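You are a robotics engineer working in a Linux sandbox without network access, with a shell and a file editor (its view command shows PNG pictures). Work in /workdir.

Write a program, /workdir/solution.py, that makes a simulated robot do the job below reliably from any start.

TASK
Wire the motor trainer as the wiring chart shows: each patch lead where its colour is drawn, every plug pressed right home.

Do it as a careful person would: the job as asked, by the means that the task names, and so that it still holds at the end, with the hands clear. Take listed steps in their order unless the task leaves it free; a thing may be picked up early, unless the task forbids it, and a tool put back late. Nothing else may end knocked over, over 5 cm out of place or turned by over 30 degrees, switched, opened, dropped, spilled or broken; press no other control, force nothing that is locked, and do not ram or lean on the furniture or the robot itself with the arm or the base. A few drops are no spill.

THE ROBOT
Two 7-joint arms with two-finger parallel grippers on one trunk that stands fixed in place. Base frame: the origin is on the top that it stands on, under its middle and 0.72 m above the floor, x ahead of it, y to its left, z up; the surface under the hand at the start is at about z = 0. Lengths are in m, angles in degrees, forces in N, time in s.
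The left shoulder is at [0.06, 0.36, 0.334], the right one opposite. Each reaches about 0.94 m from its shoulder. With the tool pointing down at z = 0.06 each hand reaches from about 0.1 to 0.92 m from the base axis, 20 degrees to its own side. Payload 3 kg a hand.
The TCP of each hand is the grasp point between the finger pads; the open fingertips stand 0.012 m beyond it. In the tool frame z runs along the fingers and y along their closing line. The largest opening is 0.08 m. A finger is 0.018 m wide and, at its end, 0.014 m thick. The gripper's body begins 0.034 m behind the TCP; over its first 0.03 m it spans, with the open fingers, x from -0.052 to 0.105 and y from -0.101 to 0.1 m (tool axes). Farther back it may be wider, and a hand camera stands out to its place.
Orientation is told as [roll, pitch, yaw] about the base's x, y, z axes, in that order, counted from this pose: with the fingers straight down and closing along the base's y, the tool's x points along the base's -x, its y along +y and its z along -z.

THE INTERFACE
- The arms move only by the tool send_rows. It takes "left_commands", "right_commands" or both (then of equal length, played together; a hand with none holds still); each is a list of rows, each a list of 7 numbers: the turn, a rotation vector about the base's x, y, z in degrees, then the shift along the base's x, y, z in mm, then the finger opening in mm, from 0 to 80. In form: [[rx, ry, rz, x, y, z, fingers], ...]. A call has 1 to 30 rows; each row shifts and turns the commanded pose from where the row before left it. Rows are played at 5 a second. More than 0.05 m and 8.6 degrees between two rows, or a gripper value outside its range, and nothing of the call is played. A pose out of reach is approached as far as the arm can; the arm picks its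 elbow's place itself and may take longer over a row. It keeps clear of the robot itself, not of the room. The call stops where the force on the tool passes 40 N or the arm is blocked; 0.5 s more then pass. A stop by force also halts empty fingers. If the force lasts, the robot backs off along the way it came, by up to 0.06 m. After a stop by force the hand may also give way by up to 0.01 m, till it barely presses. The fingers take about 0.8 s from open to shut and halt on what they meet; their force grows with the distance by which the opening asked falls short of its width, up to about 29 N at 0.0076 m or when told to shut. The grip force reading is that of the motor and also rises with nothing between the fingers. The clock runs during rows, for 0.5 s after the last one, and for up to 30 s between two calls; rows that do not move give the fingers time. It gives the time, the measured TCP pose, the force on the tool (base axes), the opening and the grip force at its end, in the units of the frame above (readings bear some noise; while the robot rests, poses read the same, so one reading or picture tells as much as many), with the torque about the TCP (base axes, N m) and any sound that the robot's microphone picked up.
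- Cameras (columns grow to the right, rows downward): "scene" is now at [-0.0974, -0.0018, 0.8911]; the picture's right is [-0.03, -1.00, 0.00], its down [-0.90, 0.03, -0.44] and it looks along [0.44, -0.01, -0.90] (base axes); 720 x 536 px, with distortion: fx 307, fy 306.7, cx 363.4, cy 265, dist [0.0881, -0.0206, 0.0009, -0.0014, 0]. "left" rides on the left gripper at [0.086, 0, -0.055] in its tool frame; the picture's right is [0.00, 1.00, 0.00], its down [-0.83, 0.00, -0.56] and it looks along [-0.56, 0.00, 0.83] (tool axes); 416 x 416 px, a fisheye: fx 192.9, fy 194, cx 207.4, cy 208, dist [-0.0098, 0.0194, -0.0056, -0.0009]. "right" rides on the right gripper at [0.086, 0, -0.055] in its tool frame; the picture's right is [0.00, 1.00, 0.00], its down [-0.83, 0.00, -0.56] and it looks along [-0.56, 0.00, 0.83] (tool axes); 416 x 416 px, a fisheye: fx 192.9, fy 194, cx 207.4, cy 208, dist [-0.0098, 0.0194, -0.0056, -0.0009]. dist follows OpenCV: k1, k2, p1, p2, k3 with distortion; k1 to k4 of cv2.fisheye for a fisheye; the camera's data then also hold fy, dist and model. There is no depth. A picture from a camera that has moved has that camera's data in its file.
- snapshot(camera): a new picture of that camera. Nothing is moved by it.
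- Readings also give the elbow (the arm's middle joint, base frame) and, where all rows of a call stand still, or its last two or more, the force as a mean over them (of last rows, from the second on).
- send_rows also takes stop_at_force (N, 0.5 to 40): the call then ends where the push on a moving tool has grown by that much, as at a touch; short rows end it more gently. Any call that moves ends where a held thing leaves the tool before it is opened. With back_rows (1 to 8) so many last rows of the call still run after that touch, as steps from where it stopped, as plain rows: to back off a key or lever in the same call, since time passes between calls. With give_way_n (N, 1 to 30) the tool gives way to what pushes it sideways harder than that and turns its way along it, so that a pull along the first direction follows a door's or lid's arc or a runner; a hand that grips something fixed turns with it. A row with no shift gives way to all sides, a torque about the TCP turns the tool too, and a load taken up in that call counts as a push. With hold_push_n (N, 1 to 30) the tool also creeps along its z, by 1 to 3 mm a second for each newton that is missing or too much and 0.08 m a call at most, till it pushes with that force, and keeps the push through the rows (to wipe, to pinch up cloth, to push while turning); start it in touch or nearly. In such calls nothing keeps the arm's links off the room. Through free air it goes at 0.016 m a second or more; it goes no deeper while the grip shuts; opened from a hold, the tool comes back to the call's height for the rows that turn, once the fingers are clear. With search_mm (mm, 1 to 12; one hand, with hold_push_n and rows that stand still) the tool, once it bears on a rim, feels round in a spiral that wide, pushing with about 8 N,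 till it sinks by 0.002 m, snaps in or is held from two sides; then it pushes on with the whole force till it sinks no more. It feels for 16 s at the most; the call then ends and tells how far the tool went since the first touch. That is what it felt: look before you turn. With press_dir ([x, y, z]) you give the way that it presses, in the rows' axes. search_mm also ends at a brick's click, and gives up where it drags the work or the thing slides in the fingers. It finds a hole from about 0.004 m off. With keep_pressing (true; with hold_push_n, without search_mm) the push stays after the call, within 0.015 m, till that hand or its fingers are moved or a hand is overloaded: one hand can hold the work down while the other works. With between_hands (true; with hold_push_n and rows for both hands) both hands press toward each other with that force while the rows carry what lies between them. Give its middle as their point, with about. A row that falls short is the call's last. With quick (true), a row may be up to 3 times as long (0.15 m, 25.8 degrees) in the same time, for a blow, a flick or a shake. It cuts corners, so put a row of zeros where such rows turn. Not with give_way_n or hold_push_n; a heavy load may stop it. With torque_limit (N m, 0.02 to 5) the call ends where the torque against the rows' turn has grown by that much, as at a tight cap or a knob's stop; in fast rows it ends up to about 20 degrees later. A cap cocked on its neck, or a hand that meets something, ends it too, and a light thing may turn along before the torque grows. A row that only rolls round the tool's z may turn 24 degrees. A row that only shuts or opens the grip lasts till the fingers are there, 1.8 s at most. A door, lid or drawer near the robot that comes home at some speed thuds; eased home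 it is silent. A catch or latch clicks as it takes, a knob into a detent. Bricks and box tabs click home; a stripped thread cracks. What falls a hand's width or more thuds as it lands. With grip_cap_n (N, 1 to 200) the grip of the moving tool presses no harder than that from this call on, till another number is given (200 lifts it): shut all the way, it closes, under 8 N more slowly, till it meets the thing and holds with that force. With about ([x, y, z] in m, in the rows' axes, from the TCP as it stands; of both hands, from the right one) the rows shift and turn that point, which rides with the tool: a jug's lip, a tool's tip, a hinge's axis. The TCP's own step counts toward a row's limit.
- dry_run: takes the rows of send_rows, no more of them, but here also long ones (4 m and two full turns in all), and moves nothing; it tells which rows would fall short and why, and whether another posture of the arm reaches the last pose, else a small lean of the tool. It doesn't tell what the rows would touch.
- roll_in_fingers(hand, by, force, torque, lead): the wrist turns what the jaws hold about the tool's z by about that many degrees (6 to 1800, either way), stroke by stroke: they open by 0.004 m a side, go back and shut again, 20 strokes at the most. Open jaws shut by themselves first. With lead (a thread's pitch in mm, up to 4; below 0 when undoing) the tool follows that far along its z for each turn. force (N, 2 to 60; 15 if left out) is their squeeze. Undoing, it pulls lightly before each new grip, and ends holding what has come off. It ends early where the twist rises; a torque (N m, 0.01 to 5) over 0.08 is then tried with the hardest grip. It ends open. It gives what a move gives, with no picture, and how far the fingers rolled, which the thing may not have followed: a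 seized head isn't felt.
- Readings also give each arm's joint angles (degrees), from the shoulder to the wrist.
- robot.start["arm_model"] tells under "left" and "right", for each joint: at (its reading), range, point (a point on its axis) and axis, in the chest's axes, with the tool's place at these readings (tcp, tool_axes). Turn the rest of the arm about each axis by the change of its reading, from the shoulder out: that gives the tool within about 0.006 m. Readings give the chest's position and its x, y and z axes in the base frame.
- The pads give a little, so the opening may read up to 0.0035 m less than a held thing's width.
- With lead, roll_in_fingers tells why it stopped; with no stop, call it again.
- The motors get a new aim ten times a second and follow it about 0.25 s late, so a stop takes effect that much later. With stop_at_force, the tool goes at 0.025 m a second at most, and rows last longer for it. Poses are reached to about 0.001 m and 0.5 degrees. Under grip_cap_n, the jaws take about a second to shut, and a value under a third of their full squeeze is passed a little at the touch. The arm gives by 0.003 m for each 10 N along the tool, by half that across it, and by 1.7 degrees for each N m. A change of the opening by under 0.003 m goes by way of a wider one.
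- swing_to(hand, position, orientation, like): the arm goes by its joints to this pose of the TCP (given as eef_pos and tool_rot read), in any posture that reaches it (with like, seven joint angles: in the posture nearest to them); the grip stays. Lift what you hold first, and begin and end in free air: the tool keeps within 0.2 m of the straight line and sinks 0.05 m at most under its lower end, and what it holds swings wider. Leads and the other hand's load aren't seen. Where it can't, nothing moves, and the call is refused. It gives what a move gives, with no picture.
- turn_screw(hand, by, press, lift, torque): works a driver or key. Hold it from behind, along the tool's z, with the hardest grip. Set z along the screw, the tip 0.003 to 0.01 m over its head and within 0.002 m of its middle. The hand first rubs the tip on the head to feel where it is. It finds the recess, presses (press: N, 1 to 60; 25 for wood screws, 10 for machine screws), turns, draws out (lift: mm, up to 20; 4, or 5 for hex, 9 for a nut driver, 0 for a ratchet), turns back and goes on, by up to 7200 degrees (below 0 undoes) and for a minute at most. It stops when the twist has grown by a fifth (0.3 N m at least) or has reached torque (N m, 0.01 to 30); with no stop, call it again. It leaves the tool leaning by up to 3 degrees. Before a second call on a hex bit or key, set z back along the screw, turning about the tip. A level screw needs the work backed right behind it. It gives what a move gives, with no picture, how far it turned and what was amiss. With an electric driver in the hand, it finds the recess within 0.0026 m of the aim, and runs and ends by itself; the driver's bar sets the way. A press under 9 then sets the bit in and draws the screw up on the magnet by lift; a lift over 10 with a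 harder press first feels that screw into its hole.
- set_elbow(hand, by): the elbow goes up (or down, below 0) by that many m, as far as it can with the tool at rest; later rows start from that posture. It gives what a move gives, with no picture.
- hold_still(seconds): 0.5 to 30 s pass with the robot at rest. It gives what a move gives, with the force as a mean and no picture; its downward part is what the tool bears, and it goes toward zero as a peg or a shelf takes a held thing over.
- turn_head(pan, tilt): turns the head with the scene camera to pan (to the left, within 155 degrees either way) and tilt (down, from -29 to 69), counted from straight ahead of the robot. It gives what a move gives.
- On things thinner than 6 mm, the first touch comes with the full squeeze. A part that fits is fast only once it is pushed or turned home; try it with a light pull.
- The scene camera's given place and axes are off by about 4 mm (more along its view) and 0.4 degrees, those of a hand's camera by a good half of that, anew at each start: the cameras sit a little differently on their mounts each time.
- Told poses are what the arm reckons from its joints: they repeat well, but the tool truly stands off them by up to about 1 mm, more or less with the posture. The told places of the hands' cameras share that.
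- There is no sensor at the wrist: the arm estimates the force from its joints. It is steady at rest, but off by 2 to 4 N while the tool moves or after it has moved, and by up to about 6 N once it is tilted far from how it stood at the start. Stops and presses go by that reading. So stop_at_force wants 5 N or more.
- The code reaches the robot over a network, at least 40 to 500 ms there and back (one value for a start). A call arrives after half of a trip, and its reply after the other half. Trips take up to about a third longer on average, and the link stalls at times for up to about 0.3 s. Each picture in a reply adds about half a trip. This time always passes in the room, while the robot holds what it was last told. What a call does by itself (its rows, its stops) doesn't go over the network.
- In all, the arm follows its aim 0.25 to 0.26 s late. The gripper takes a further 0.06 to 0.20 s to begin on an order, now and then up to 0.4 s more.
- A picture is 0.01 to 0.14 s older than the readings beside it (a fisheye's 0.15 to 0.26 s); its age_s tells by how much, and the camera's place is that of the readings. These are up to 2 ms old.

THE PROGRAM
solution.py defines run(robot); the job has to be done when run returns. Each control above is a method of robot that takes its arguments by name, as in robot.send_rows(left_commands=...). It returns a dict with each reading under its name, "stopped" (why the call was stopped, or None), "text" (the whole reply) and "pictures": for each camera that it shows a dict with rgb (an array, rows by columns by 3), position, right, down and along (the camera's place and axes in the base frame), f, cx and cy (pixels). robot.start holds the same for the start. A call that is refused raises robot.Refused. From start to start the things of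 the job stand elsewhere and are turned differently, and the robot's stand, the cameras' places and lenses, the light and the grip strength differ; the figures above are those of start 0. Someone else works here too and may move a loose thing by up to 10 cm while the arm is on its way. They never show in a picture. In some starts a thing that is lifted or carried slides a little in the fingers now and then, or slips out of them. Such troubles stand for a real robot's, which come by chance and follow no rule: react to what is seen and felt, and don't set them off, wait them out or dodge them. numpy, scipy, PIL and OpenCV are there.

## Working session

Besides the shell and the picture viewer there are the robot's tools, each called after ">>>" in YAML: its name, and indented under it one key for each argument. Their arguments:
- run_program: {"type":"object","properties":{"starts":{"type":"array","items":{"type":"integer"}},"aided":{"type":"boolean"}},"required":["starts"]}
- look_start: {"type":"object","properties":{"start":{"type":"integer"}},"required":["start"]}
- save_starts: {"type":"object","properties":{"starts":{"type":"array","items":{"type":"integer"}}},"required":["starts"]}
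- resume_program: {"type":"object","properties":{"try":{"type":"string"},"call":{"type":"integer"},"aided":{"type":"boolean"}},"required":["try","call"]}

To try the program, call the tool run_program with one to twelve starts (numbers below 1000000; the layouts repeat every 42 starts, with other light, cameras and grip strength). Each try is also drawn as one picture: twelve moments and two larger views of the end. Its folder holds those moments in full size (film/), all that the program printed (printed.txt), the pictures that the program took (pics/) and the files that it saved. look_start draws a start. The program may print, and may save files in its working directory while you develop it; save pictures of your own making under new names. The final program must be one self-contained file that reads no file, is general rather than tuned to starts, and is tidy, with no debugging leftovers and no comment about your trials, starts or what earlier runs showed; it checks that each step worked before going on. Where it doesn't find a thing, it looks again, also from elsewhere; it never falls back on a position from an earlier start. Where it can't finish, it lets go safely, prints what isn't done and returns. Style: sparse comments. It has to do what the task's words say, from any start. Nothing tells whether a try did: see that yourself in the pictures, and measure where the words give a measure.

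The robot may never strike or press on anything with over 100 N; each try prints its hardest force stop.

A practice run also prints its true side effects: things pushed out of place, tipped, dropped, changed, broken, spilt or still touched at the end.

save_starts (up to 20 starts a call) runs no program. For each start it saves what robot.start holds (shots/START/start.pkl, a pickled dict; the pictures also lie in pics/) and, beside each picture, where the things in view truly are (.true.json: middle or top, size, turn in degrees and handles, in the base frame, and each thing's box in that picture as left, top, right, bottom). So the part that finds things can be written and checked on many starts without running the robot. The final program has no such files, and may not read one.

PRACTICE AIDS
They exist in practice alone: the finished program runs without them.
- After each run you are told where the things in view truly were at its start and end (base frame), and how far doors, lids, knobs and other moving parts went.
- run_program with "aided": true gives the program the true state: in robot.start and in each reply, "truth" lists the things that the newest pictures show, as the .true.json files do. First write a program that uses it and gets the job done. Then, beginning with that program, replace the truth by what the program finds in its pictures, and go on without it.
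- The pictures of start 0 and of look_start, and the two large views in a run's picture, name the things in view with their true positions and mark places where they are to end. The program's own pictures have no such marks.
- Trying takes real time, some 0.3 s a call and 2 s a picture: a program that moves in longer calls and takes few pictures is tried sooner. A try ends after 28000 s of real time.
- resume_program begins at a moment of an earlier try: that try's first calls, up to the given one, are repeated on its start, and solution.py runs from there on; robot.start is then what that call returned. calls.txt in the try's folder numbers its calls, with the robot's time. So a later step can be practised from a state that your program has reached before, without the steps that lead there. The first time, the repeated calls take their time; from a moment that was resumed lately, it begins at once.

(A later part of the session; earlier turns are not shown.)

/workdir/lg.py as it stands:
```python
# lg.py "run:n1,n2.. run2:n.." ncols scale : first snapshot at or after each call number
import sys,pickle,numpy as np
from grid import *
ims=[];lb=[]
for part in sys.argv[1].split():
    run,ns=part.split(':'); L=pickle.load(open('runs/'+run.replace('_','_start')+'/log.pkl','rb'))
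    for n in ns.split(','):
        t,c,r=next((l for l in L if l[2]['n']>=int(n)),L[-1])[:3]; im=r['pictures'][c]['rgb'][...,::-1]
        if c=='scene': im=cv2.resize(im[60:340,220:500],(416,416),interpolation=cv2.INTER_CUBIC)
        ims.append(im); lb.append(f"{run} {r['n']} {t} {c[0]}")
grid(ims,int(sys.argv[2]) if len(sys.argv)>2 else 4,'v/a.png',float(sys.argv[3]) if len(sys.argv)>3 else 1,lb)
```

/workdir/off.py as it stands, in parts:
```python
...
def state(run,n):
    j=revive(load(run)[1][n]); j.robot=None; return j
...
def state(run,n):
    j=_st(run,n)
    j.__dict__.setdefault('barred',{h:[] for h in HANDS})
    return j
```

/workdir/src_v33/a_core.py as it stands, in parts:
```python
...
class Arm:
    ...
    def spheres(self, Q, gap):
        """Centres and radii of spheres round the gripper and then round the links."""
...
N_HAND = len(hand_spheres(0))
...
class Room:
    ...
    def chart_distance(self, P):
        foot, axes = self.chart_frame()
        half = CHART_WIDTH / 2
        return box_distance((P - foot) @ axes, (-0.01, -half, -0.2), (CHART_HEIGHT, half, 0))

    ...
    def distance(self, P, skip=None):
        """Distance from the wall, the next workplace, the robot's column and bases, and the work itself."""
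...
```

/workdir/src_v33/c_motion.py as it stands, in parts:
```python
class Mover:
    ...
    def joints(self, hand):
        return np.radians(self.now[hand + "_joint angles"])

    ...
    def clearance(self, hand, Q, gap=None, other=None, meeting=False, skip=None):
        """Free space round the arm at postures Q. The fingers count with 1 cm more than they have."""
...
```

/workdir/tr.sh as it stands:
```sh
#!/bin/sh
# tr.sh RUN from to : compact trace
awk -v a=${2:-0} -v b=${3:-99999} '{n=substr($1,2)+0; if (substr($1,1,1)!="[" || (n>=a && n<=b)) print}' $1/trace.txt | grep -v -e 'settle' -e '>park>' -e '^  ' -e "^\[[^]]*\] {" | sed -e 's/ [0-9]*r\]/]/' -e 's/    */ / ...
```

```bash
cd /workdir && sh tr.sh runs/046_start62 470 556 230; sed -n '565p' runs/046_start62/trace.txt; grep -n "^ *49[5-9]\|^ *50[0-2]" runs/046_start62/calls.txt | cut -c1-600
```

```text
[470 887s] snap 69 right choose>locate>survey
[470 887s] ===== blue
[470 887s] blue [(([ 0.3919, -0.1854,  0.0072]), ([ 0.1216, -0.9912,  0.0529]), 0.74)]
[470 887s] cost 2.0957157694539106 A
[471 889s] aim_at>go_above>grip r [0.4776, -0.1266, 0.1705] [-2, 14, 24] F [1.0, 0.6, -0.5] gap 0.022 
[472 891s] aim_at>go_above>swing>travel><genexpr> r [0.4666, -0.1308, 0.1741] [-6, 16, 45] F [1.2, 0.8, -0.1] gap 0.022 
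[473 893s] aim_at>go_above>swing>travel><genexpr> r [0.3928, -0.1927, 0.0761] [0, 23, 97] F [0.1, -0.1, 0.3] gap 0.022 
[475 894s] snap 70 right aim_at
[476 895s] pick>line r [0.3923, -0.1956, 0.0376] [0, 24, 96] F [0.5, 0.6, 1.3] gap 0.022 
[477 897s] pick>line r [0.3928, -0.1969, 0.0158] [0, 24, 96] F [1.0, 0.2, 0.5] gap 0.022 
[478 898s] pick>grip r [0.3929, -0.1969, 0.016] [0, 24, 96] F [1.3, 0.1, 0.8] gap 0.0025 
[479 899s] pick>line r [0.3925, -0.1938, 0.0561] [0, 24, 96] F [0.3, -0.9, -0.2] gap 0.0025 
[480 901s] pick>rise>line r [0.3926, -0.1944, 0.1105] [0, 24, 96] F [0.2, 0.7, 0.8] gap 0.0025 
[481 907s] hand_over>swing>travel><genexpr> r [0.3827, -0.1353, 0.1809] [16, -28, 99] F [2.3, 1.1, -2.1] gap 0.0025 
[482 908s] hand_over>grip l [0.2074, 0.895, 0.4125] [-2, 4, 61] F [2.0, 1.4, 0.2] gap 0.026 
[483 911s] hand_over>swing>travel><genexpr> l [0.4793, 0.6892, 0.5213] [23, 10, -12] F [-0.7, 2.9, 0.0] gap 0.026 
[484 915s] hand_over>swing>travel><genexpr> l [0.497, 0.1378, 0.1946] [12, -10, -128] F [0.3, 3.2, 0.1] gap 0.026 
[485 917s] hand_over>swing>travel><genexpr> l [0.3932, -0.0606, 0.2448] [41, -14, -164] F [2.6, 2.7, -0.6] gap 0.026 
[487 918s] snap 71 left hand_over
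[487 918s] in hand [0.0008 0.0021 0.0249] 0.6498658077550666
[487 918s] roll 150
[488 921s] hand_over>line l [0.3786, -0.0679, 0.2433] [35, 24, 149] F [2.8, 4.0, 0.0] gap 0.026 
[489 922s] hand_over>line l [0.3791, -0.0881, 0.2215] [35, 24, 149] F [3.3, 5.6, 0.1] gap 0.0264 
[490 924s] hand_over>line l [0.3785, -0.1082, 0.1986] [35, 24, 149] F [3.0, 5.3, 0.7] gap 0.026 
[491 925s] hand_over>grip l [0.3791, -0.1077, 0.1989] [35, 24, 149] F [2.8, 5.5, 0.6] gap 0.0115 
[492 926s] hand_over>grip r [0.3825, -0.1356, 0.1807] [16, -28, 99] F [2.6, 0.9, -1.4] gap 0.0217 
[493 930s] hand_over>ease>line r [0.4027, -0.1604, 0.2321] [16, -28, 99] F [2.9, 0.1, -1.6] gap 0.0217 
[494 932s] hand_over>travel><genexpr> r [0.4277, -0.2768, 0.3071] [17, -24, 81] F [4.8, 0.5, -1.2] gap 0.0217 
[495 935s] hand_over>travel><genexpr> r [0.2076, -0.8945, 0.4128] [2, 4, -61] F [2.9, 1.4, 0.7] gap 0.0217 
[496 938s] insert>draw_in>travel><genexpr> l [0.2984, -0.1232, 0.1389] [4, -2, -159] F [0.6, 3.2, 0.9] gap 0.0109 
[497 940s] insert>draw_in>travel><genexpr> l [0.2786, -0.1185, 0.1361] [0, 0, -135] F [1.0, 2.6, -0.6] gap 0.0109 
[498 942s] insert>draw_in>line l [0.3577, -0.0218, 0.1356] [-3, 1, -134] F [0.6, 2.2, 0.8] gap 0.0109 the force on the tool passed its limit at 172 N (the readin
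[498 942s] TROUBLE the left arm did not get where it was sent
[499 948s] recover>put_down>travel><genexpr> l [0.1949, -0.0056, 0.1195] [0, 30, -22] F [1.0, 2.6, 0.5] gap 0.0109 
[500 950s] recover>put_down>through l [0.1952, -0.0057, 0.0524] [0, 30, -22] F [0.6, 2.2, 1.5] gap 0.0109 
[501 951s] recover>put_down>line l [0.1953, -0.0062, 0.0376] [0, 30, -22] F [0.5, 2.4, 2.5] gap 0.0109 
[502 952s] recover>put_down>let_go>grip l [0.1952, -0.0062, 0.0366] [0, 30, -22] F [0.1, 1.8, 1.0] gap 0.0189 
[503 954s] recover>put_down>let_go>ease>line l [0.1948, -0.0055, 0.0616] [0, 30, -22] F [0.6, 1.5, 0.1] gap 0.0192 
[504 958s] recover>put_down>let_go>rise>ease>line l [0.1948, -0.0055, 0.1397] [0, 30, -22] F [1.2, 2.7, 0.7] gap 0.0192 
[506 959s] snap 72 left recover>put_down>let_go
[507 967s] recover>shed>grip l [0.1947, -0.006, 0.14] [0, 30, -22] F [0.8, 2.1, 1.0] gap 0.0273 
[508 969s] recover>shed>line l [0.1952, -0.0062, 0.1394] [0, 40, -22] F [1.4, 2.9, -0.1] gap 0.0273 
[509 972s] recover>shed>line l [0.1948, -0.0057, 0.1391] [-40, 0, -22] F [3.0, 2.6, 0.9] gap 0.0276 
[510 976s] recover>withdraw>ease>line l [0.195, -0.0058, 0.189] [-40, 0, -22] F [4.8, 2.2, -0.5] gap 0.0276 
[511 978s] recover>withdraw>rise>ease>line l [0.1973, -0.0066, 0.2055] [-40, 0, -22] F [8.8, 0.6, -3.8] gap 0.0279 the force on the tool changed by as much as was asked; the c
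[512 980s] recover>withdraw>rise>ease l [0.1951, -0.006, 0.1899] [-40, 0, -22] F [3.1, 3.0, -0.9] gap 0.0279 
[513 982s] recover>withdraw>rise>ease>line l [0.1969, -0.0066, 0.2065] [-40, -1, -22] F [9.0, 0.3, -3.7] gap 0.0279 the force on the tool changed by as much as was asked; the c
[514 984s] recover>withdraw>rise>ease l [0.1949, -0.0058, 0.1896] [-40, 0, -22] F [4.0, 3.3, 0.6] gap 0.0279 
[515 988s] recover>withdraw>rise>ease l [0.1946, -0.0057, 0.1897] [-16, -37, -87] F [2.7, 3.1, 1.7] gap 0.0282 
[516 990s] recover>withdraw>rise>ease>line l [0.1984, -0.0057, 0.2231] [-15, -37, -87] F [15.5, -0.6, -11.0] gap 0.0763 the force on the tool changed by as much as was asked; the c
[517 992s] recover>withdraw>rise>ease l [0.1946, -0.0058, 0.2005] [-15, -37, -87] F [4.4, 3.9, -0.2] gap 0.0784 
[518 997s] recover>withdraw>rise>ease l [0.1948, -0.0049, 0.201] [-16, 37, 42] F [2.4, 4.4, 1.1] gap 0.0787 
[519 1001s] recover>withdraw>rise>ease>line l [0.1954, -0.0057, 0.2669] [-15, 37, 43] F [5.6, 2.0, -3.5] gap 0.079 the force on the tool changed by as much as was asked; the c
[520 1003s] recover>withdraw>rise>ease l [0.1941, -0.0062, 0.2437] [-16, 37, 42] F [2.8, 3.2, 3.3] gap 0.0787 
[521 1010s] recover>withdraw>rise>ease l [0.1943, -0.0067, 0.2431] [30, -28, -163] F [4.1, 2.5, -0.5] gap 0.0787 
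[522 1010s] recover>withdraw>rise>ease l [0.1952, -0.0058, 0.2438] [33, -24, -170] F [2.2, 2.8, 1.9] gap 0.0787 
[523 1012s] recover>withdraw>rise>ease>line l [0.196, -0.0069, 0.256] [33, -24, -170] F [7.0, 1.5, -3.7] gap 0.0787 the force on the tool changed by as much as was asked; the c
[524 1014s] recover>withdraw>rise>ease l [0.1935, -0.0062, 0.2322] [33, -24, -170] F [2.2, 3.5, 0.5] gap 0.0787 
[525 1016s] recover>withdraw>rise>ease>line l [0.1962, -0.0065, 0.2569] [33, -24, -170] F [7.5, 0.9, -3.9] gap 0.0784 the force on the tool changed by as much as was asked; the c
[526 1018s] recover>withdraw>rise>ease l [0.1949, -0.0058, 0.233] [33, -24, -170] F [2.1, 3.3, 1.2] gap 0.0787 
[526 1018s] TROUBLE something holds the left hand back
[527 1020s] recover>withdraw>rise>ease>line l [0.1965, -0.0066, 0.2581] [33, -24, -170] F [6.1, -0.2, -2.6] gap 0.0787 the force on the tool changed by as much as was asked; the c
[528 1022s] recover>withdraw>rise>ease l [0.1956, -0.0055, 0.2339] [33, -24, -170] F [1.7, 3.2, 1.2] gap 0.0787 
[529 1024s] recover>withdraw>rise>ease>line l [0.1971, -0.0066, 0.2598] [33, -24, -170] F [6.5, 0.8, -2.3] gap 0.0787 the force on the tool changed by as much as was asked; the c
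[530 1026s] recover>withdraw>rise>ease l [0.1951, -0.0062, 0.2347] [33, -24, -170] F [2.6, 3.2, 1.8] gap 0.0787 
[531 1028s] recover>withdraw>rise>ease>line l [0.1957, -0.0061, 0.2598] [33, -24, -170] F [7.5, 1.4, -2.9] gap 0.0787 the force on the tool changed by as much as was asked; the c
[532 1030s] recover>withdraw>rise>ease l [0.1946, -0.0064, 0.2359] [33, -24, -170] F [3.2, 3.9, 2.6] gap 0.0787 
[533 1033s] recover>withdraw>rise>ease l [0.1974, -0.0063, 0.2324] [-16, -37, -87] F [12.7, 0.6, -8.9] gap 0.0769 
[534 1038s] recover>withdraw>rise>ease>line l [0.1925, -0.0048, 0.3525] [-16, -37, -87] F [2.6, 3.5, 0.5] gap 0.0787 heard: pop 
[535 1040s] recover>withdraw>grip l [0.1925, -0.0049, 0.3526] [-16, -37, -87] F [2.6, 3.7, 0.6] gap 0.0787 
[539 1050s] inspect>swing>travel><genexpr> l [0.4202, 0.253, 0.3242] [-29, -7, 6] F [0.9, 3.5, 0.2] gap 0.0787 
[540 1052s] inspect>swing>travel><genexpr> l [0.4092, 0.0999, 0.2027] [-26, -5, -2] F [1.8, 3.0, 1.1] gap 0.0787 
[542 1053s] snap 73 left inspect
[543 1056s] inspect>swing>travel><genexpr> l [0.3028, 0.0133, 0.182] [11, -10, -23] F [0.5, 2.0, 1.5] gap 0.0787 
[545 1057s] snap 74 left inspect
[546 1060s] inspect>swing>travel><genexpr> l [0.3684, -0.0272, 0.2] [15, -10, 30] F [-1.0, 1.8, 1.3] gap 0.0787 
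[548 1061s] snap 75 left inspect
[548 1061s] +12 red 0.0 3 0.6
[548 1061s] V+ red 0.0 3 1.0
[548 1061s] COUNT orange 0.98 2 0.0
[548 1061s] ENC orange 0.99 2 0.0
[548 1061s] PWM yellow 0.99 2 0.0
[548 1061s] IN yellow 0.99 3 0.0
[548 1061s] B green 0.0 3 1.0
[548 1061s] M1 green 0.0 3 1.0
[548 1061s] A blue 1.0 3 0.0
[548 1061s] M2 blue 0.81 2 0.0
[548 1061s] GND black 0.0 3 0.93
[548 1061s] 0 V black 0.0 2 1.0
[549 1064s] choose>locate>survey>swing>travel><genexpr> l [0.3723, 0.3659, 0.1632] [8, 14, 20] F [1.7, 1.9, 2.5] gap 0.0787 
[551 1065s] snap 76 left choose>locate>survey
[552 1069s] choose>locate>survey>swing>travel><genexpr> l [0.3227, 0.4026, 0.157] [-22, 10, -23] F [2.0, 1.7, 1.4] gap 0.0787 
[554 1070s] snap 77 left choose>locate>survey
[554 1070s] ===== yellow
[554 1070s] yellow [(([0.2751, 0.3536, 0.0069]), ([-0.9788,  0.2023,  0.0307]), 0.66), (([0.2803, 0.3824, 0.0055]), ([-0.9823,  0.1874, -0.003 ]), 0.65)]
[554 1070s] cost 4.7792713050703615 None
[555 1074s] aim_at>go_above>grip l [0.3228, 0.4026, 0.1569] [-22, 10, -23] F [2.1, 1.8, 1.5] gap 0.017 
[556 1076s] aim_at>go_above>swing>travel><genexpr> l [0.3005, 0.3484, 0.0755] [0, 26, -12] F [1.3, 1.4, 2.3] gap 0.017 
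[498 942s 1087r]     insert>draw_in>line l [0.3577, -0.0218, 0.1356] [-3, 1, -134] F [0.6, 2.2, 0.8] gap 0.0109 stopped in row 10 (left hand): the force on the tool passed its limit at 172 N (the readin
495:495 934.8 s swing_to
496:496 938.3 s swing_to
497:497 939.8 s swing_to
498:498 942.4 s send_rows
499:499 948.0 s swing_to
500:500 949.7 s send_rows
501:501 951.1 s send_rows
502:502 952.5 s send_rows
```

```bash
cd /workdir && sh tr.sh runs/046_start48 500 566 330
```

```text
[500 896s] choose>locate>survey>swing>travel><genexpr> l [0.3834, 0.4972, 0.1481] [-23, 22, 12] F [-0.1, 0.0, 0.4] gap 0.02 
[502 897s] snap 73 left choose>locate>survey
[502 897s] ===== yellow
[502 897s] yellow [(([0.312 , 0.4191, 0.0059]), ([-0.9236,  0.3832, -0.012 ]), 0.83), (([0.3031, 0.3922, 0.0059]), ([-0.9419,  0.3357,  0.0063]), 0.82)]
[502 897s] cost 2.8774585332065445 PWM
[503 900s] aim_at>go_above>grip l [0.3835, 0.4972, 0.148] [-23, 22, 12] F [0.4, -0.3, 1.4] gap 0.015 
[504 901s] aim_at>go_above>swing>travel><genexpr> l [0.3009, 0.4236, 0.0755] [0, 19, -22] F [0.0, 0.8, 2.6] gap 0.015 
[506 902s] snap 74 left aim_at
[507 904s] aim_at>go_above>swing>travel><genexpr> l [0.4078, 0.4428, 0.1953] [9, 3, -22] F [0.5, -1.8, -0.5] gap 0.015 
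[508 908s] aim_at>go_above>swing>travel><genexpr> l [0.3003, 0.4248, 0.0757] [0, -10, -23] F [1.6, 1.3, 0.8] gap 0.015 
[510 908s] snap 75 left aim_at
[511 910s] pick>line l [0.2995, 0.4255, 0.0367] [0, -11, -23] F [-0.2, -0.4, 1.9] gap 0.015 
[512 911s] pick>line l [0.2992, 0.4253, 0.0144] [0, -11, -23] F [0.6, 0.2, 1.3] gap 0.015 
[513 913s] pick>grip l [0.2992, 0.4252, 0.0145] [0, -11, -23] F [0.4, 0.6, 1.8] gap 0.0026 
[514 914s] pick>line l [0.2988, 0.4249, 0.0543] [0, -11, -23] F [0.5, -0.3, -0.1] gap 0.0026 
[515 916s] pick>rise>line l [0.2988, 0.4249, 0.1602] [0, -11, -23] F [-1.0, 1.3, -0.8] gap 0.0026 
[515 916s] REFUSED swing_to hand_over>swing>travel><genexpr> it found no way there; nothing moved {'hand': 'left', 'position': [0.4868590476392014, 0.37492902361470326, 0.38499896080514695], 'orientation': [27.24024770803309, -11.559206666468997, -29.94030143819876], 'like': [1.4869227593787455, -34.381159290460964, 1.5300858182
[515 916s] REFUSED swing_to hand_over>swing>travel><genexpr> it found no way there; nothing moved {'hand': 'left', 'position': [0.469066231640375, 0.27748655632520686, 0.48748452666889175], 'orientation': [37.84968151766789, -21.29795309403237, -32.62223466218401], 'like': [5.476853691347536, -42.41434614276734, 13.2219462861070
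[515 916s] REFUSED swing_to hand_over>swing>travel><genexpr> it found no way there; nothing moved {'hand': 'left', 'position': [0.4148429537713324, 0.2353534640480128, 0.3856496463298801], 'orientation': [29.93598926807075, -12.98142953790506, -29.67691495247884], 'like': [14.51387817641017, -41.702576952989574, 14.7004961409601
[515 916s] REFUSED swing_to hand_over>swing>travel><genexpr> it found no way there; nothing moved {'hand': 'left', 'position': [0.4905078326439041, 0.22442860641926815, 0.407716618126303], 'orientation': [29.0989664253145, -12.508585231438584, -29.72609151134571], 'like': [10.213267166160573, -27.777055486775915, 14.386112252606
[515 916s] REFUSED swing_to hand_over>swing>travel><genexpr> it found no way there; nothing moved {'hand': 'left', 'position': [0.5361325572841191, 0.3967779744033887, 0.39487513956900056], 'orientation': [26.51048121074529, -11.221170380678767, -30.059915374988016], 'like': [-0.1021333639586087, -25.22318510308121, -0.322505641
[515 916s] REFUSED swing_to hand_over>swing>travel><genexpr> it found no way there; nothing moved {'hand': 'left', 'position': [0.45292982903446155, 0.24887065168910932, 0.39384852764799727], 'orientation': [35.10170079466535, -16.804858046311047, -30.30629710680599], 'like': [9.155510580417245, -37.94691704493381, 15.8015916123
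[515 916s] TROUBLE no free way for the left arm
[515 916s] REFUSED swing_to recover>put_down>travel><genexpr> it found no way there; nothing moved {'hand': 'left', 'position': [0.42684402571633195, 0.44363977639203966, 0.16019970048333054], 'orientation': [1.8734616551726432e-05, -9.91076058680465, -150.24479430855786], 'like': [-14.614592275588953, -6.389814221925108, 1.0266
[515 916s] REFUSED swing_to recover>put_down>travel><genexpr> it found no way there; nothing moved {'hand': 'left', 'position': [0.42684402571633195, 0.44363977639203966, 0.16019970048333054], 'orientation': [1.8734616551726432e-05, -9.91076058680465, -150.24479430855786], 'like': [-14.614592275588953, -6.389814221925108, 1.0266
[515 916s] REFUSED swing_to recover>put_down>travel><genexpr> it found no way there; nothing moved {'hand': 'left', 'position': [0.42684402571633195, 0.44363977639203966, 0.16019970048333054], 'orientation': [1.8734616551726432e-05, -9.91076058680465, -150.24479430855786], 'like': [-14.614592275588953, -6.389814221925108, 1.0266
[515 916s] REFUSED swing_to recover>put_down>travel><genexpr> it found no way there; nothing moved {'hand': 'left', 'position': [0.39821473899985527, 0.48723459678281167, 0.1601997113196415], 'orientation': [1.873461698428187e-05, -9.91076058680465, -152.11516472179744], 'like': [-18.68549539753995, -8.612156649240923, -2.342116
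[515 916s] REFUSED swing_to recover>put_down>travel><genexpr> it found no way there; nothing moved {'hand': 'left', 'position': [0.39821473899985527, 0.48723459678281167, 0.1601997113196415], 'orientation': [1.873461698428187e-05, -9.91076058680465, -152.11516472179744], 'like': [-18.68549539753995, -8.612156649240923, -2.342116
[515 916s] REFUSED swing_to recover>put_down>travel><genexpr> it found no way there; nothing moved {'hand': 'left', 'position': [0.39821473899985527, 0.48723459678281167, 0.1601997113196415], 'orientation': [1.873461698428187e-05, -9.91076058680465, -152.11516472179744], 'like': [-18.68549539753995, -8.612156649240923, -2.342116
[516 927s] recover>put_down>travel><genexpr> l [0.2343, 0.4836, 0.1603] [0, -10, -23] F [2.7, 0.0, 0.1] gap 0.0026 
[517 929s] recover>put_down>through l [0.2347, 0.4833, 0.0308] [0, -10, -23] F [-0.7, 1.1, 0.6] gap 0.0026 
[518 930s] recover>put_down>line l [0.235, 0.4836, 0.0159] [0, -10, -23] F [0.2, -1.4, 1.3] gap 0.0026 
[519 932s] recover>put_down>let_go>grip l [0.235, 0.4835, 0.0159] [0, -10, -23] F [0.0, -1.4, 1.7] gap 0.0196 
[520 933s] recover>put_down>let_go>ease>line l [0.2347, 0.4833, 0.0408] [0, -10, -23] F [0.2, -1.3, 0.1] gap 0.0196 
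[521 938s] recover>put_down>let_go>rise>ease>line l [0.2345, 0.483, 0.1403] [0, -10, -23] F [0.0, -0.2, 0.1] gap 0.0196 
[523 939s] snap 76 left recover>put_down>let_go
[524 941s] recover>shed>grip l [0.2344, 0.4829, 0.1401] [0, -10, -23] F [-1.0, 1.2, 0.9] gap 0.0794 
[525 942s] recover>shed>line l [0.2347, 0.4831, 0.1399] [0, -25, -23] F [-0.8, 1.5, -0.1] gap 0.0794 
[526 943s] recover>withdraw>grip l [0.2348, 0.4831, 0.1398] [0, -25, -23] F [-0.7, 0.6, -0.1] gap 0.0794 
[529 951s] choose>locate>survey>swing>travel><genexpr> l [0.359, 0.462, 0.1627] [-2, 16, 19] F [-2.2, 0.7, 4.1] gap 0.0794 
[531 952s] snap 77 left choose>locate>survey
[533 960s] choose>locate>survey>swing>travel><genexpr> r [0.4811, -0.262, 0.4892] [-11, -22, -21] F [0.4, -1.1, -2.4] gap 0.0216 
[534 963s] choose>locate>survey>swing>travel><genexpr> r [0.2975, 0.3455, 0.189] [10, -6, 10] F [2.0, -2.3, 0.9] gap 0.0216 
[536 963s] snap 78 right choose>locate>survey
[536 963s] ===== yellow
[536 963s] yellow [(([0.2496, 0.367 , 0.0072]), ([-0.9065, -0.4203,  0.0408]), 0.81), (([0.2471, 0.4766, 0.0065]), ([-0.9336,  0.3584,  0.0059]), 0.77)]
[536 963s] cost 2.2898731958508898 PWM
[539 973s] aim_at>go_above>grip l [0.2072, 0.895, 0.4121] [-2, 4, 61] F [-0.2, 1.6, 1.2] gap 0.0221 
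[540 974s] aim_at>go_above>swing>travel><genexpr> l [0.2535, 0.8723, 0.3594] [19, -6, 59] F [0.1, 1.7, 2.4] gap 0.0221 
[541 978s] aim_at>go_above>swing>travel><genexpr> l [0.2345, 0.4806, 0.0745] [0, -10, -21] F [0.1, 0.8, 1.7] gap 0.0221 
[543 979s] snap 79 left aim_at
[544 980s] pick>line l [0.2342, 0.4832, 0.0364] [0, -11, -22] F [-0.1, 1.2, 1.8] gap 0.0221 
[545 982s] pick>line l [0.2347, 0.4819, 0.0142] [0, -11, -22] F [1.4, 1.6, 3.0] gap 0.0221 
[546 983s] pick>grip l [0.2345, 0.4819, 0.0141] [0, -11, -22] F [1.7, 2.3, 2.0] gap 0.0026 
[547 984s] pick>line l [0.2329, 0.4825, 0.0543] [0, -11, -22] F [0.8, -0.5, 0.5] gap 0.0026 
[548 986s] pick>rise>line l [0.2577, 0.4907, 0.1601] [0, -11, -22] F [0.6, 1.5, 2.9] gap 0.0026 
[548 986s] REFUSED swing_to hand_over>swing>travel><genexpr> it found no way there; nothing moved {'hand': 'left', 'position': [0.47425642524109524, 0.3330806838631801, 0.38359293630567426], 'orientation': [39.59398997290825, -9.14350325897851, -23.871658685606427], 'like': [-16.331991451405102, -37.8446916722469, 29.24887971769
[548 986s] REFUSED swing_to hand_over>swing>travel><genexpr> it found no way there; nothing moved {'hand': 'left', 'position': [0.5643164106810699, 0.5243593141448126, 0.38499724261007584], 'orientation': [39.497993977237584, -9.080327711572716, -23.82711374458057], 'like': [-34.04731509584464, -17.635006248530964, 18.6039332652
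[549 990s] hand_over>swing>travel><genexpr>>line l [0.3672, 0.5301, 0.1874] [20, -16, -28] F [0.1, -2.0, -0.6] gap 0.0026 
[550 992s] hand_over>swing>travel><genexpr>>line l [0.4567, 0.5591, 0.2405] [35, -16, -31] F [-0.7, 2.8, -0.3] gap 0.0026 
[551 993s] hand_over>swing>travel><genexpr>>line l [0.5173, 0.5715, 0.3] [45, -14, -30] F [-0.5, 1.9, -1.2] gap 0.0026 
[552 994s] hand_over>swing>travel><genexpr>>line l [0.5515, 0.5615, 0.3516] [46, -12, -26] F [0.2, 1.7, -0.7] gap 0.0026 
[553 995s] hand_over>swing>travel><genexpr>>line l [0.5545, 0.5496, 0.3616] [44, -11, -26] F [-1.2, 0.1, -0.2] gap 0.0026  left hand out of reach, approached as far as the arm can: row 2 (row 2: joint 6, 7 at its end (1 is at the shoulder); short by 0.019 m and 3.0 degrees)
[553 995s] TROUBLE the left arm did not get where it was sent
[553 995s] TROUBLE no place to lay the yellow plug
[554 998s] recover>withdraw>grip l [0.5545, 0.5497, 0.3615] [44, -11, -26] F [-2.3, 1.4, -0.4] gap 0.0106 heard: thud, thud 
[555 1000s] recover>withdraw>grip l [0.5545, 0.5496, 0.3615] [44, -11, -26] F [-2.3, 1.7, 0.0] gap 0.0787 
[558 1011s] choose>locate>survey>swing>travel><genexpr> r [0.3955, -0.355, 0.2798] [5, 5, -6] F [1.2, 0.0, 0.7] gap 0.0216 
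[559 1012s] choose>locate>survey>swing>travel><genexpr> r [0.4133, -0.2095, 0.1698] [3, 11, 7] F [0.9, -2.7, -2.1] gap 0.0216 
[561 1013s] snap 80 right choose>locate>survey
[562 1016s] choose>locate>survey>swing>travel><genexpr> r [0.4111, -0.1762, 0.1595] [-22, 11, -45] F [0.3, -3.0, -0.8] gap 0.0216 
[564 1017s] snap 81 right choose>locate>survey
[564 1017s] ===== orange
[564 1017s] orange [(([ 0.3341, -0.1945,  0.0064]), ([-0.9037,  0.4275,  0.0242]), 0.78), (([ 0.3214, -0.2213,  0.0073]), ([-0.8999,  0.4328,  0.0531]), 0.74)]
[564 1017s] cost 1.581500813710754 ENC
```

```bash
cd /workdir && python3 lg.py "046_62:66,67,68,69,70,71,72,73,74" 3 1.2; ls runs/046_start62/film | head -20; cat off.py
```

```text
00_0s.png
01_53s.png
02_129s.png
03_203s.png
04_320s.png
05_618s.png
06_764s.png
07_1050s.png
08_1295s.png
09_1600s.png
10_2185s.png
11_2214s.png
# offline access to a logged run: from off import *; job,view=at('runs/X',snap_index)
import pickle,numpy as np
exec(''.join(open('/workdir/'+f).read() for f in ('src/a_core.py','src/b_vision.py','src/c_motion.py','src/d_task.py','dev.py')))
note=lambda *a:print(*a)
np.set_printoptions(precision=4,suppress=True,linewidth=200,legacy='1.25')
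_c={}
def load(run):
    if run not in _c: _c[run]=pickle.load(open(run+'/log.pkl','rb')),pickle.load(open(run+'/states.pkl','rb'))
    return _c[run]
def state(run,n):
    j=revive(load(run)[1][n]); j.robot=None; return j
def at(run,i):
    t,c,r=load(run)[0][i]; j=state(run,r['n']); return j,j.view_of(r['pictures'][c],c)
_st=state
def state(run,n):
    j=_st(run,n)
    j.__dict__.setdefault('barred',{h:[] for h in HANDS})
    return j
```

View /workdir/v/a.png

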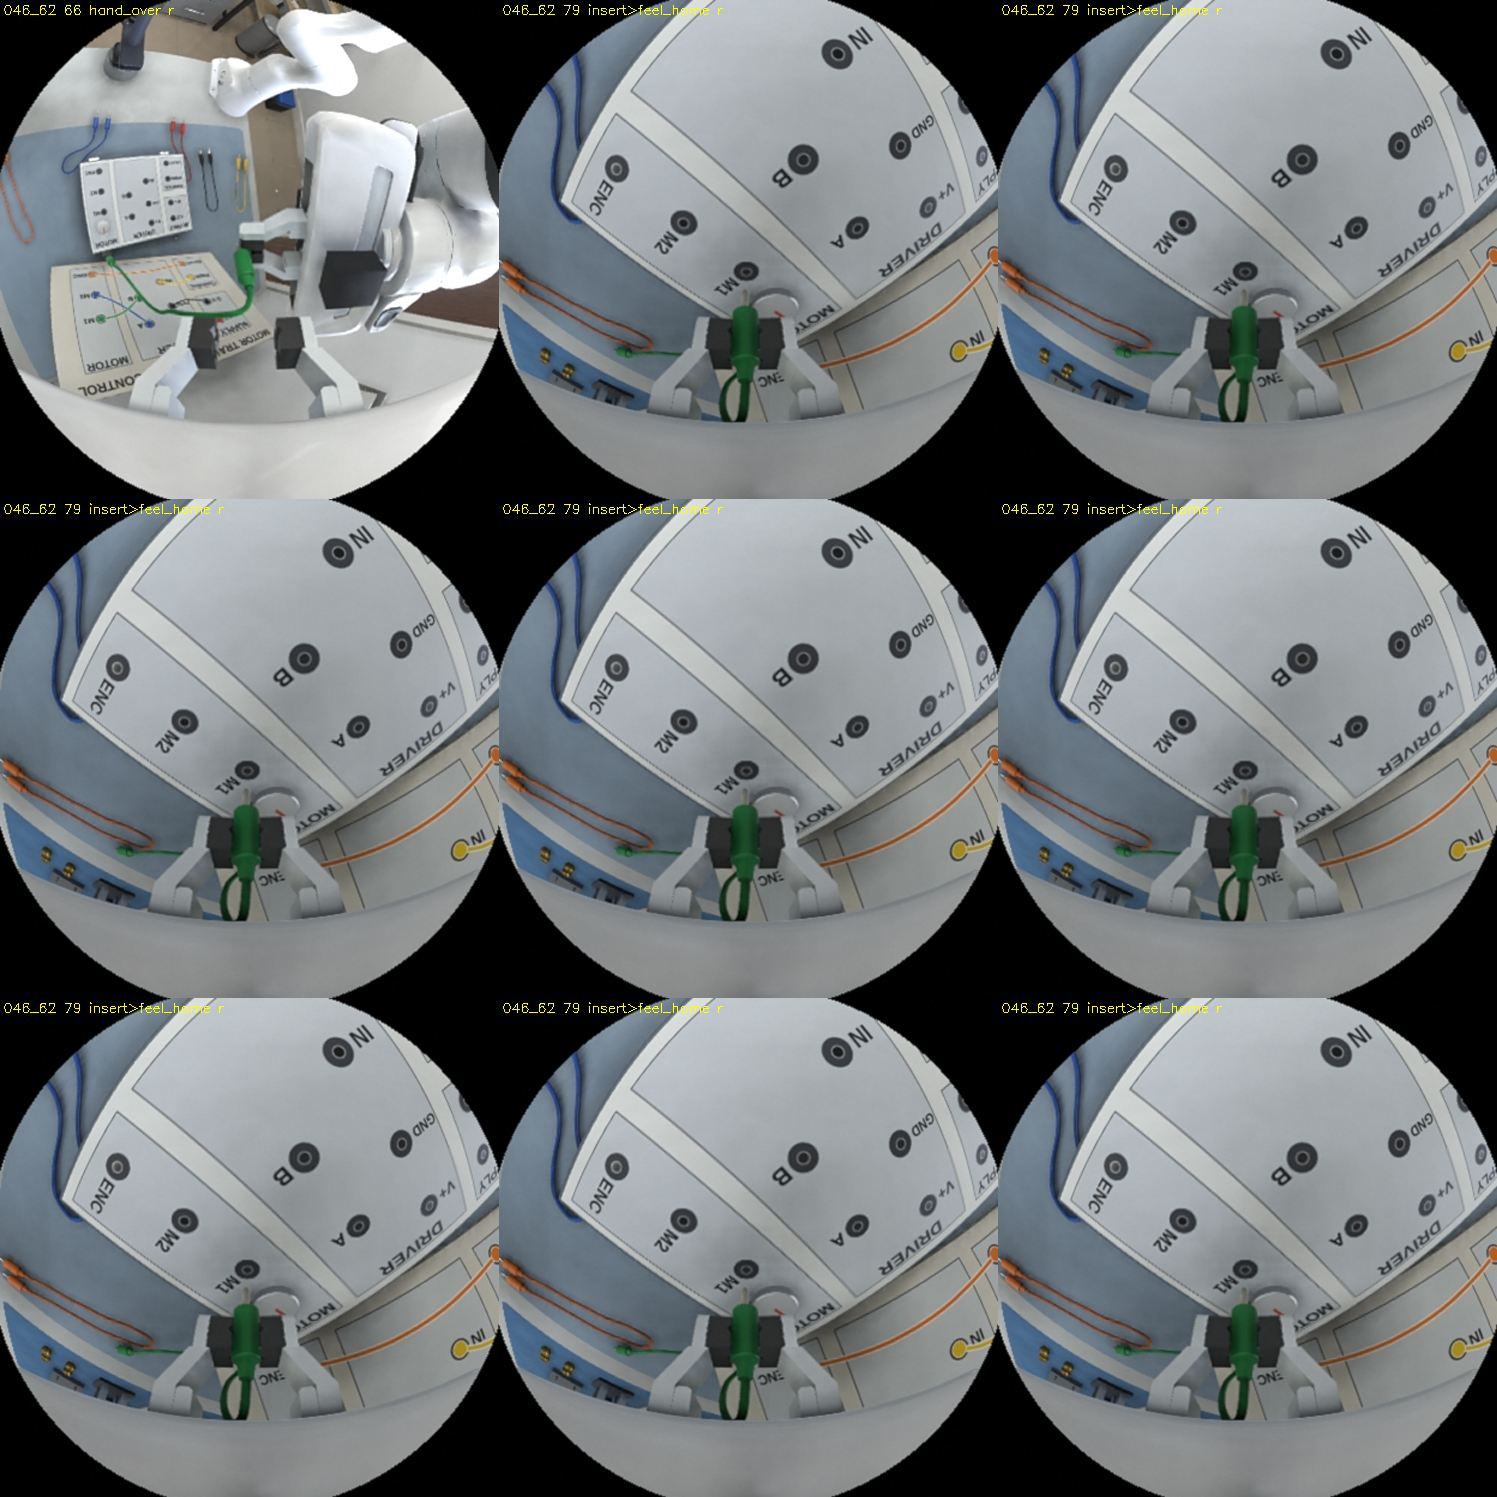

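```bash
cd /workdir && python3 lg.py "046_62:470,475,487,506,542,545" 3 1.2; python3 - <<'EOF'
from off import *
j=state('runs/046_start62',498)
print(j.now['text'])
print(j.room.trainer,j.room.chart)
q=j.joints('left'); print(np.degrees(q))
P,r=j.arms['left'].spheres(q[None],0.011)
d=j.room.chart_distance(P[0])-r; print('chart',d.argmin(),N_HAND,d.min(),P[0][d.argmin()])
d=j.room.distance(P[0])-r; print('room',np.sort(d)[:5],np.argsort(d)[:5])
print(j.clearance('left',q[None]))
EOF
```

```text
clock: 942.4
left_eef_pos: [0.3577, -0.0218, 0.1356]
left_tool_rot: [-3.2, 0.8, -134.0]
left_ft_force: [0.6, 2.2, 0.8]
left_moment: [-0.22, 0.09, -0.11]
left_finger_gap: 0.0109
left_grasp_force: 31.3
left_joint angles: [23.8, 11.4, 27.5, 138.2, -9.7, 35.4, -74.8]
left_elbow: [0.1672, 0.271, 0.629]
right_eef_pos: [0.2081, -0.8939, 0.4125]
right_tool_rot: [2.4, 4.2, -60.8]
right_ft_force: [2.2, 0.3, -0.2]
right_moment: [-0.11, 0.29, -0.05]
right_finger_gap: 0.0217
right_grasp_force: 0.1
right_joint angles: [24.7, -19.5, -89.9, 103.2, -17.6, 81.9, -0.2]
right_elbow: [-0.001, -0.4792, 0.632]
left joints allow a turn about the tool's z of: [170.0, -200.0]
chest position: [0.0, 0.0, 0.3338]
chest axes: [[1.0, 0.0, 0.0], [0.0, 1.0, 0.0], [0.0, 0.0, 1.0]]
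head pan, tilt: [0.1, 66.6]
stops so far: 1, the hardest at 172 N
stopped in row 10 (left hand): the force on the tool passed its limit at 172 N (the readings are from after the stop); the commanded pose is now the measured one
[ 0.3638  0.0208 -0.0684] [  0.5022  -0.0036 -10.2064]
[ 23.8  11.4  27.5 138.2  -9.7  35.4 -74.8]
chart 21 60 0.12712501141756474 [ 0.4281 -0.0786  0.177 ]
room [-0.0353 -0.0228  0.034   0.0518  0.0518] [73 72 71 45 47]
[0.026]
```

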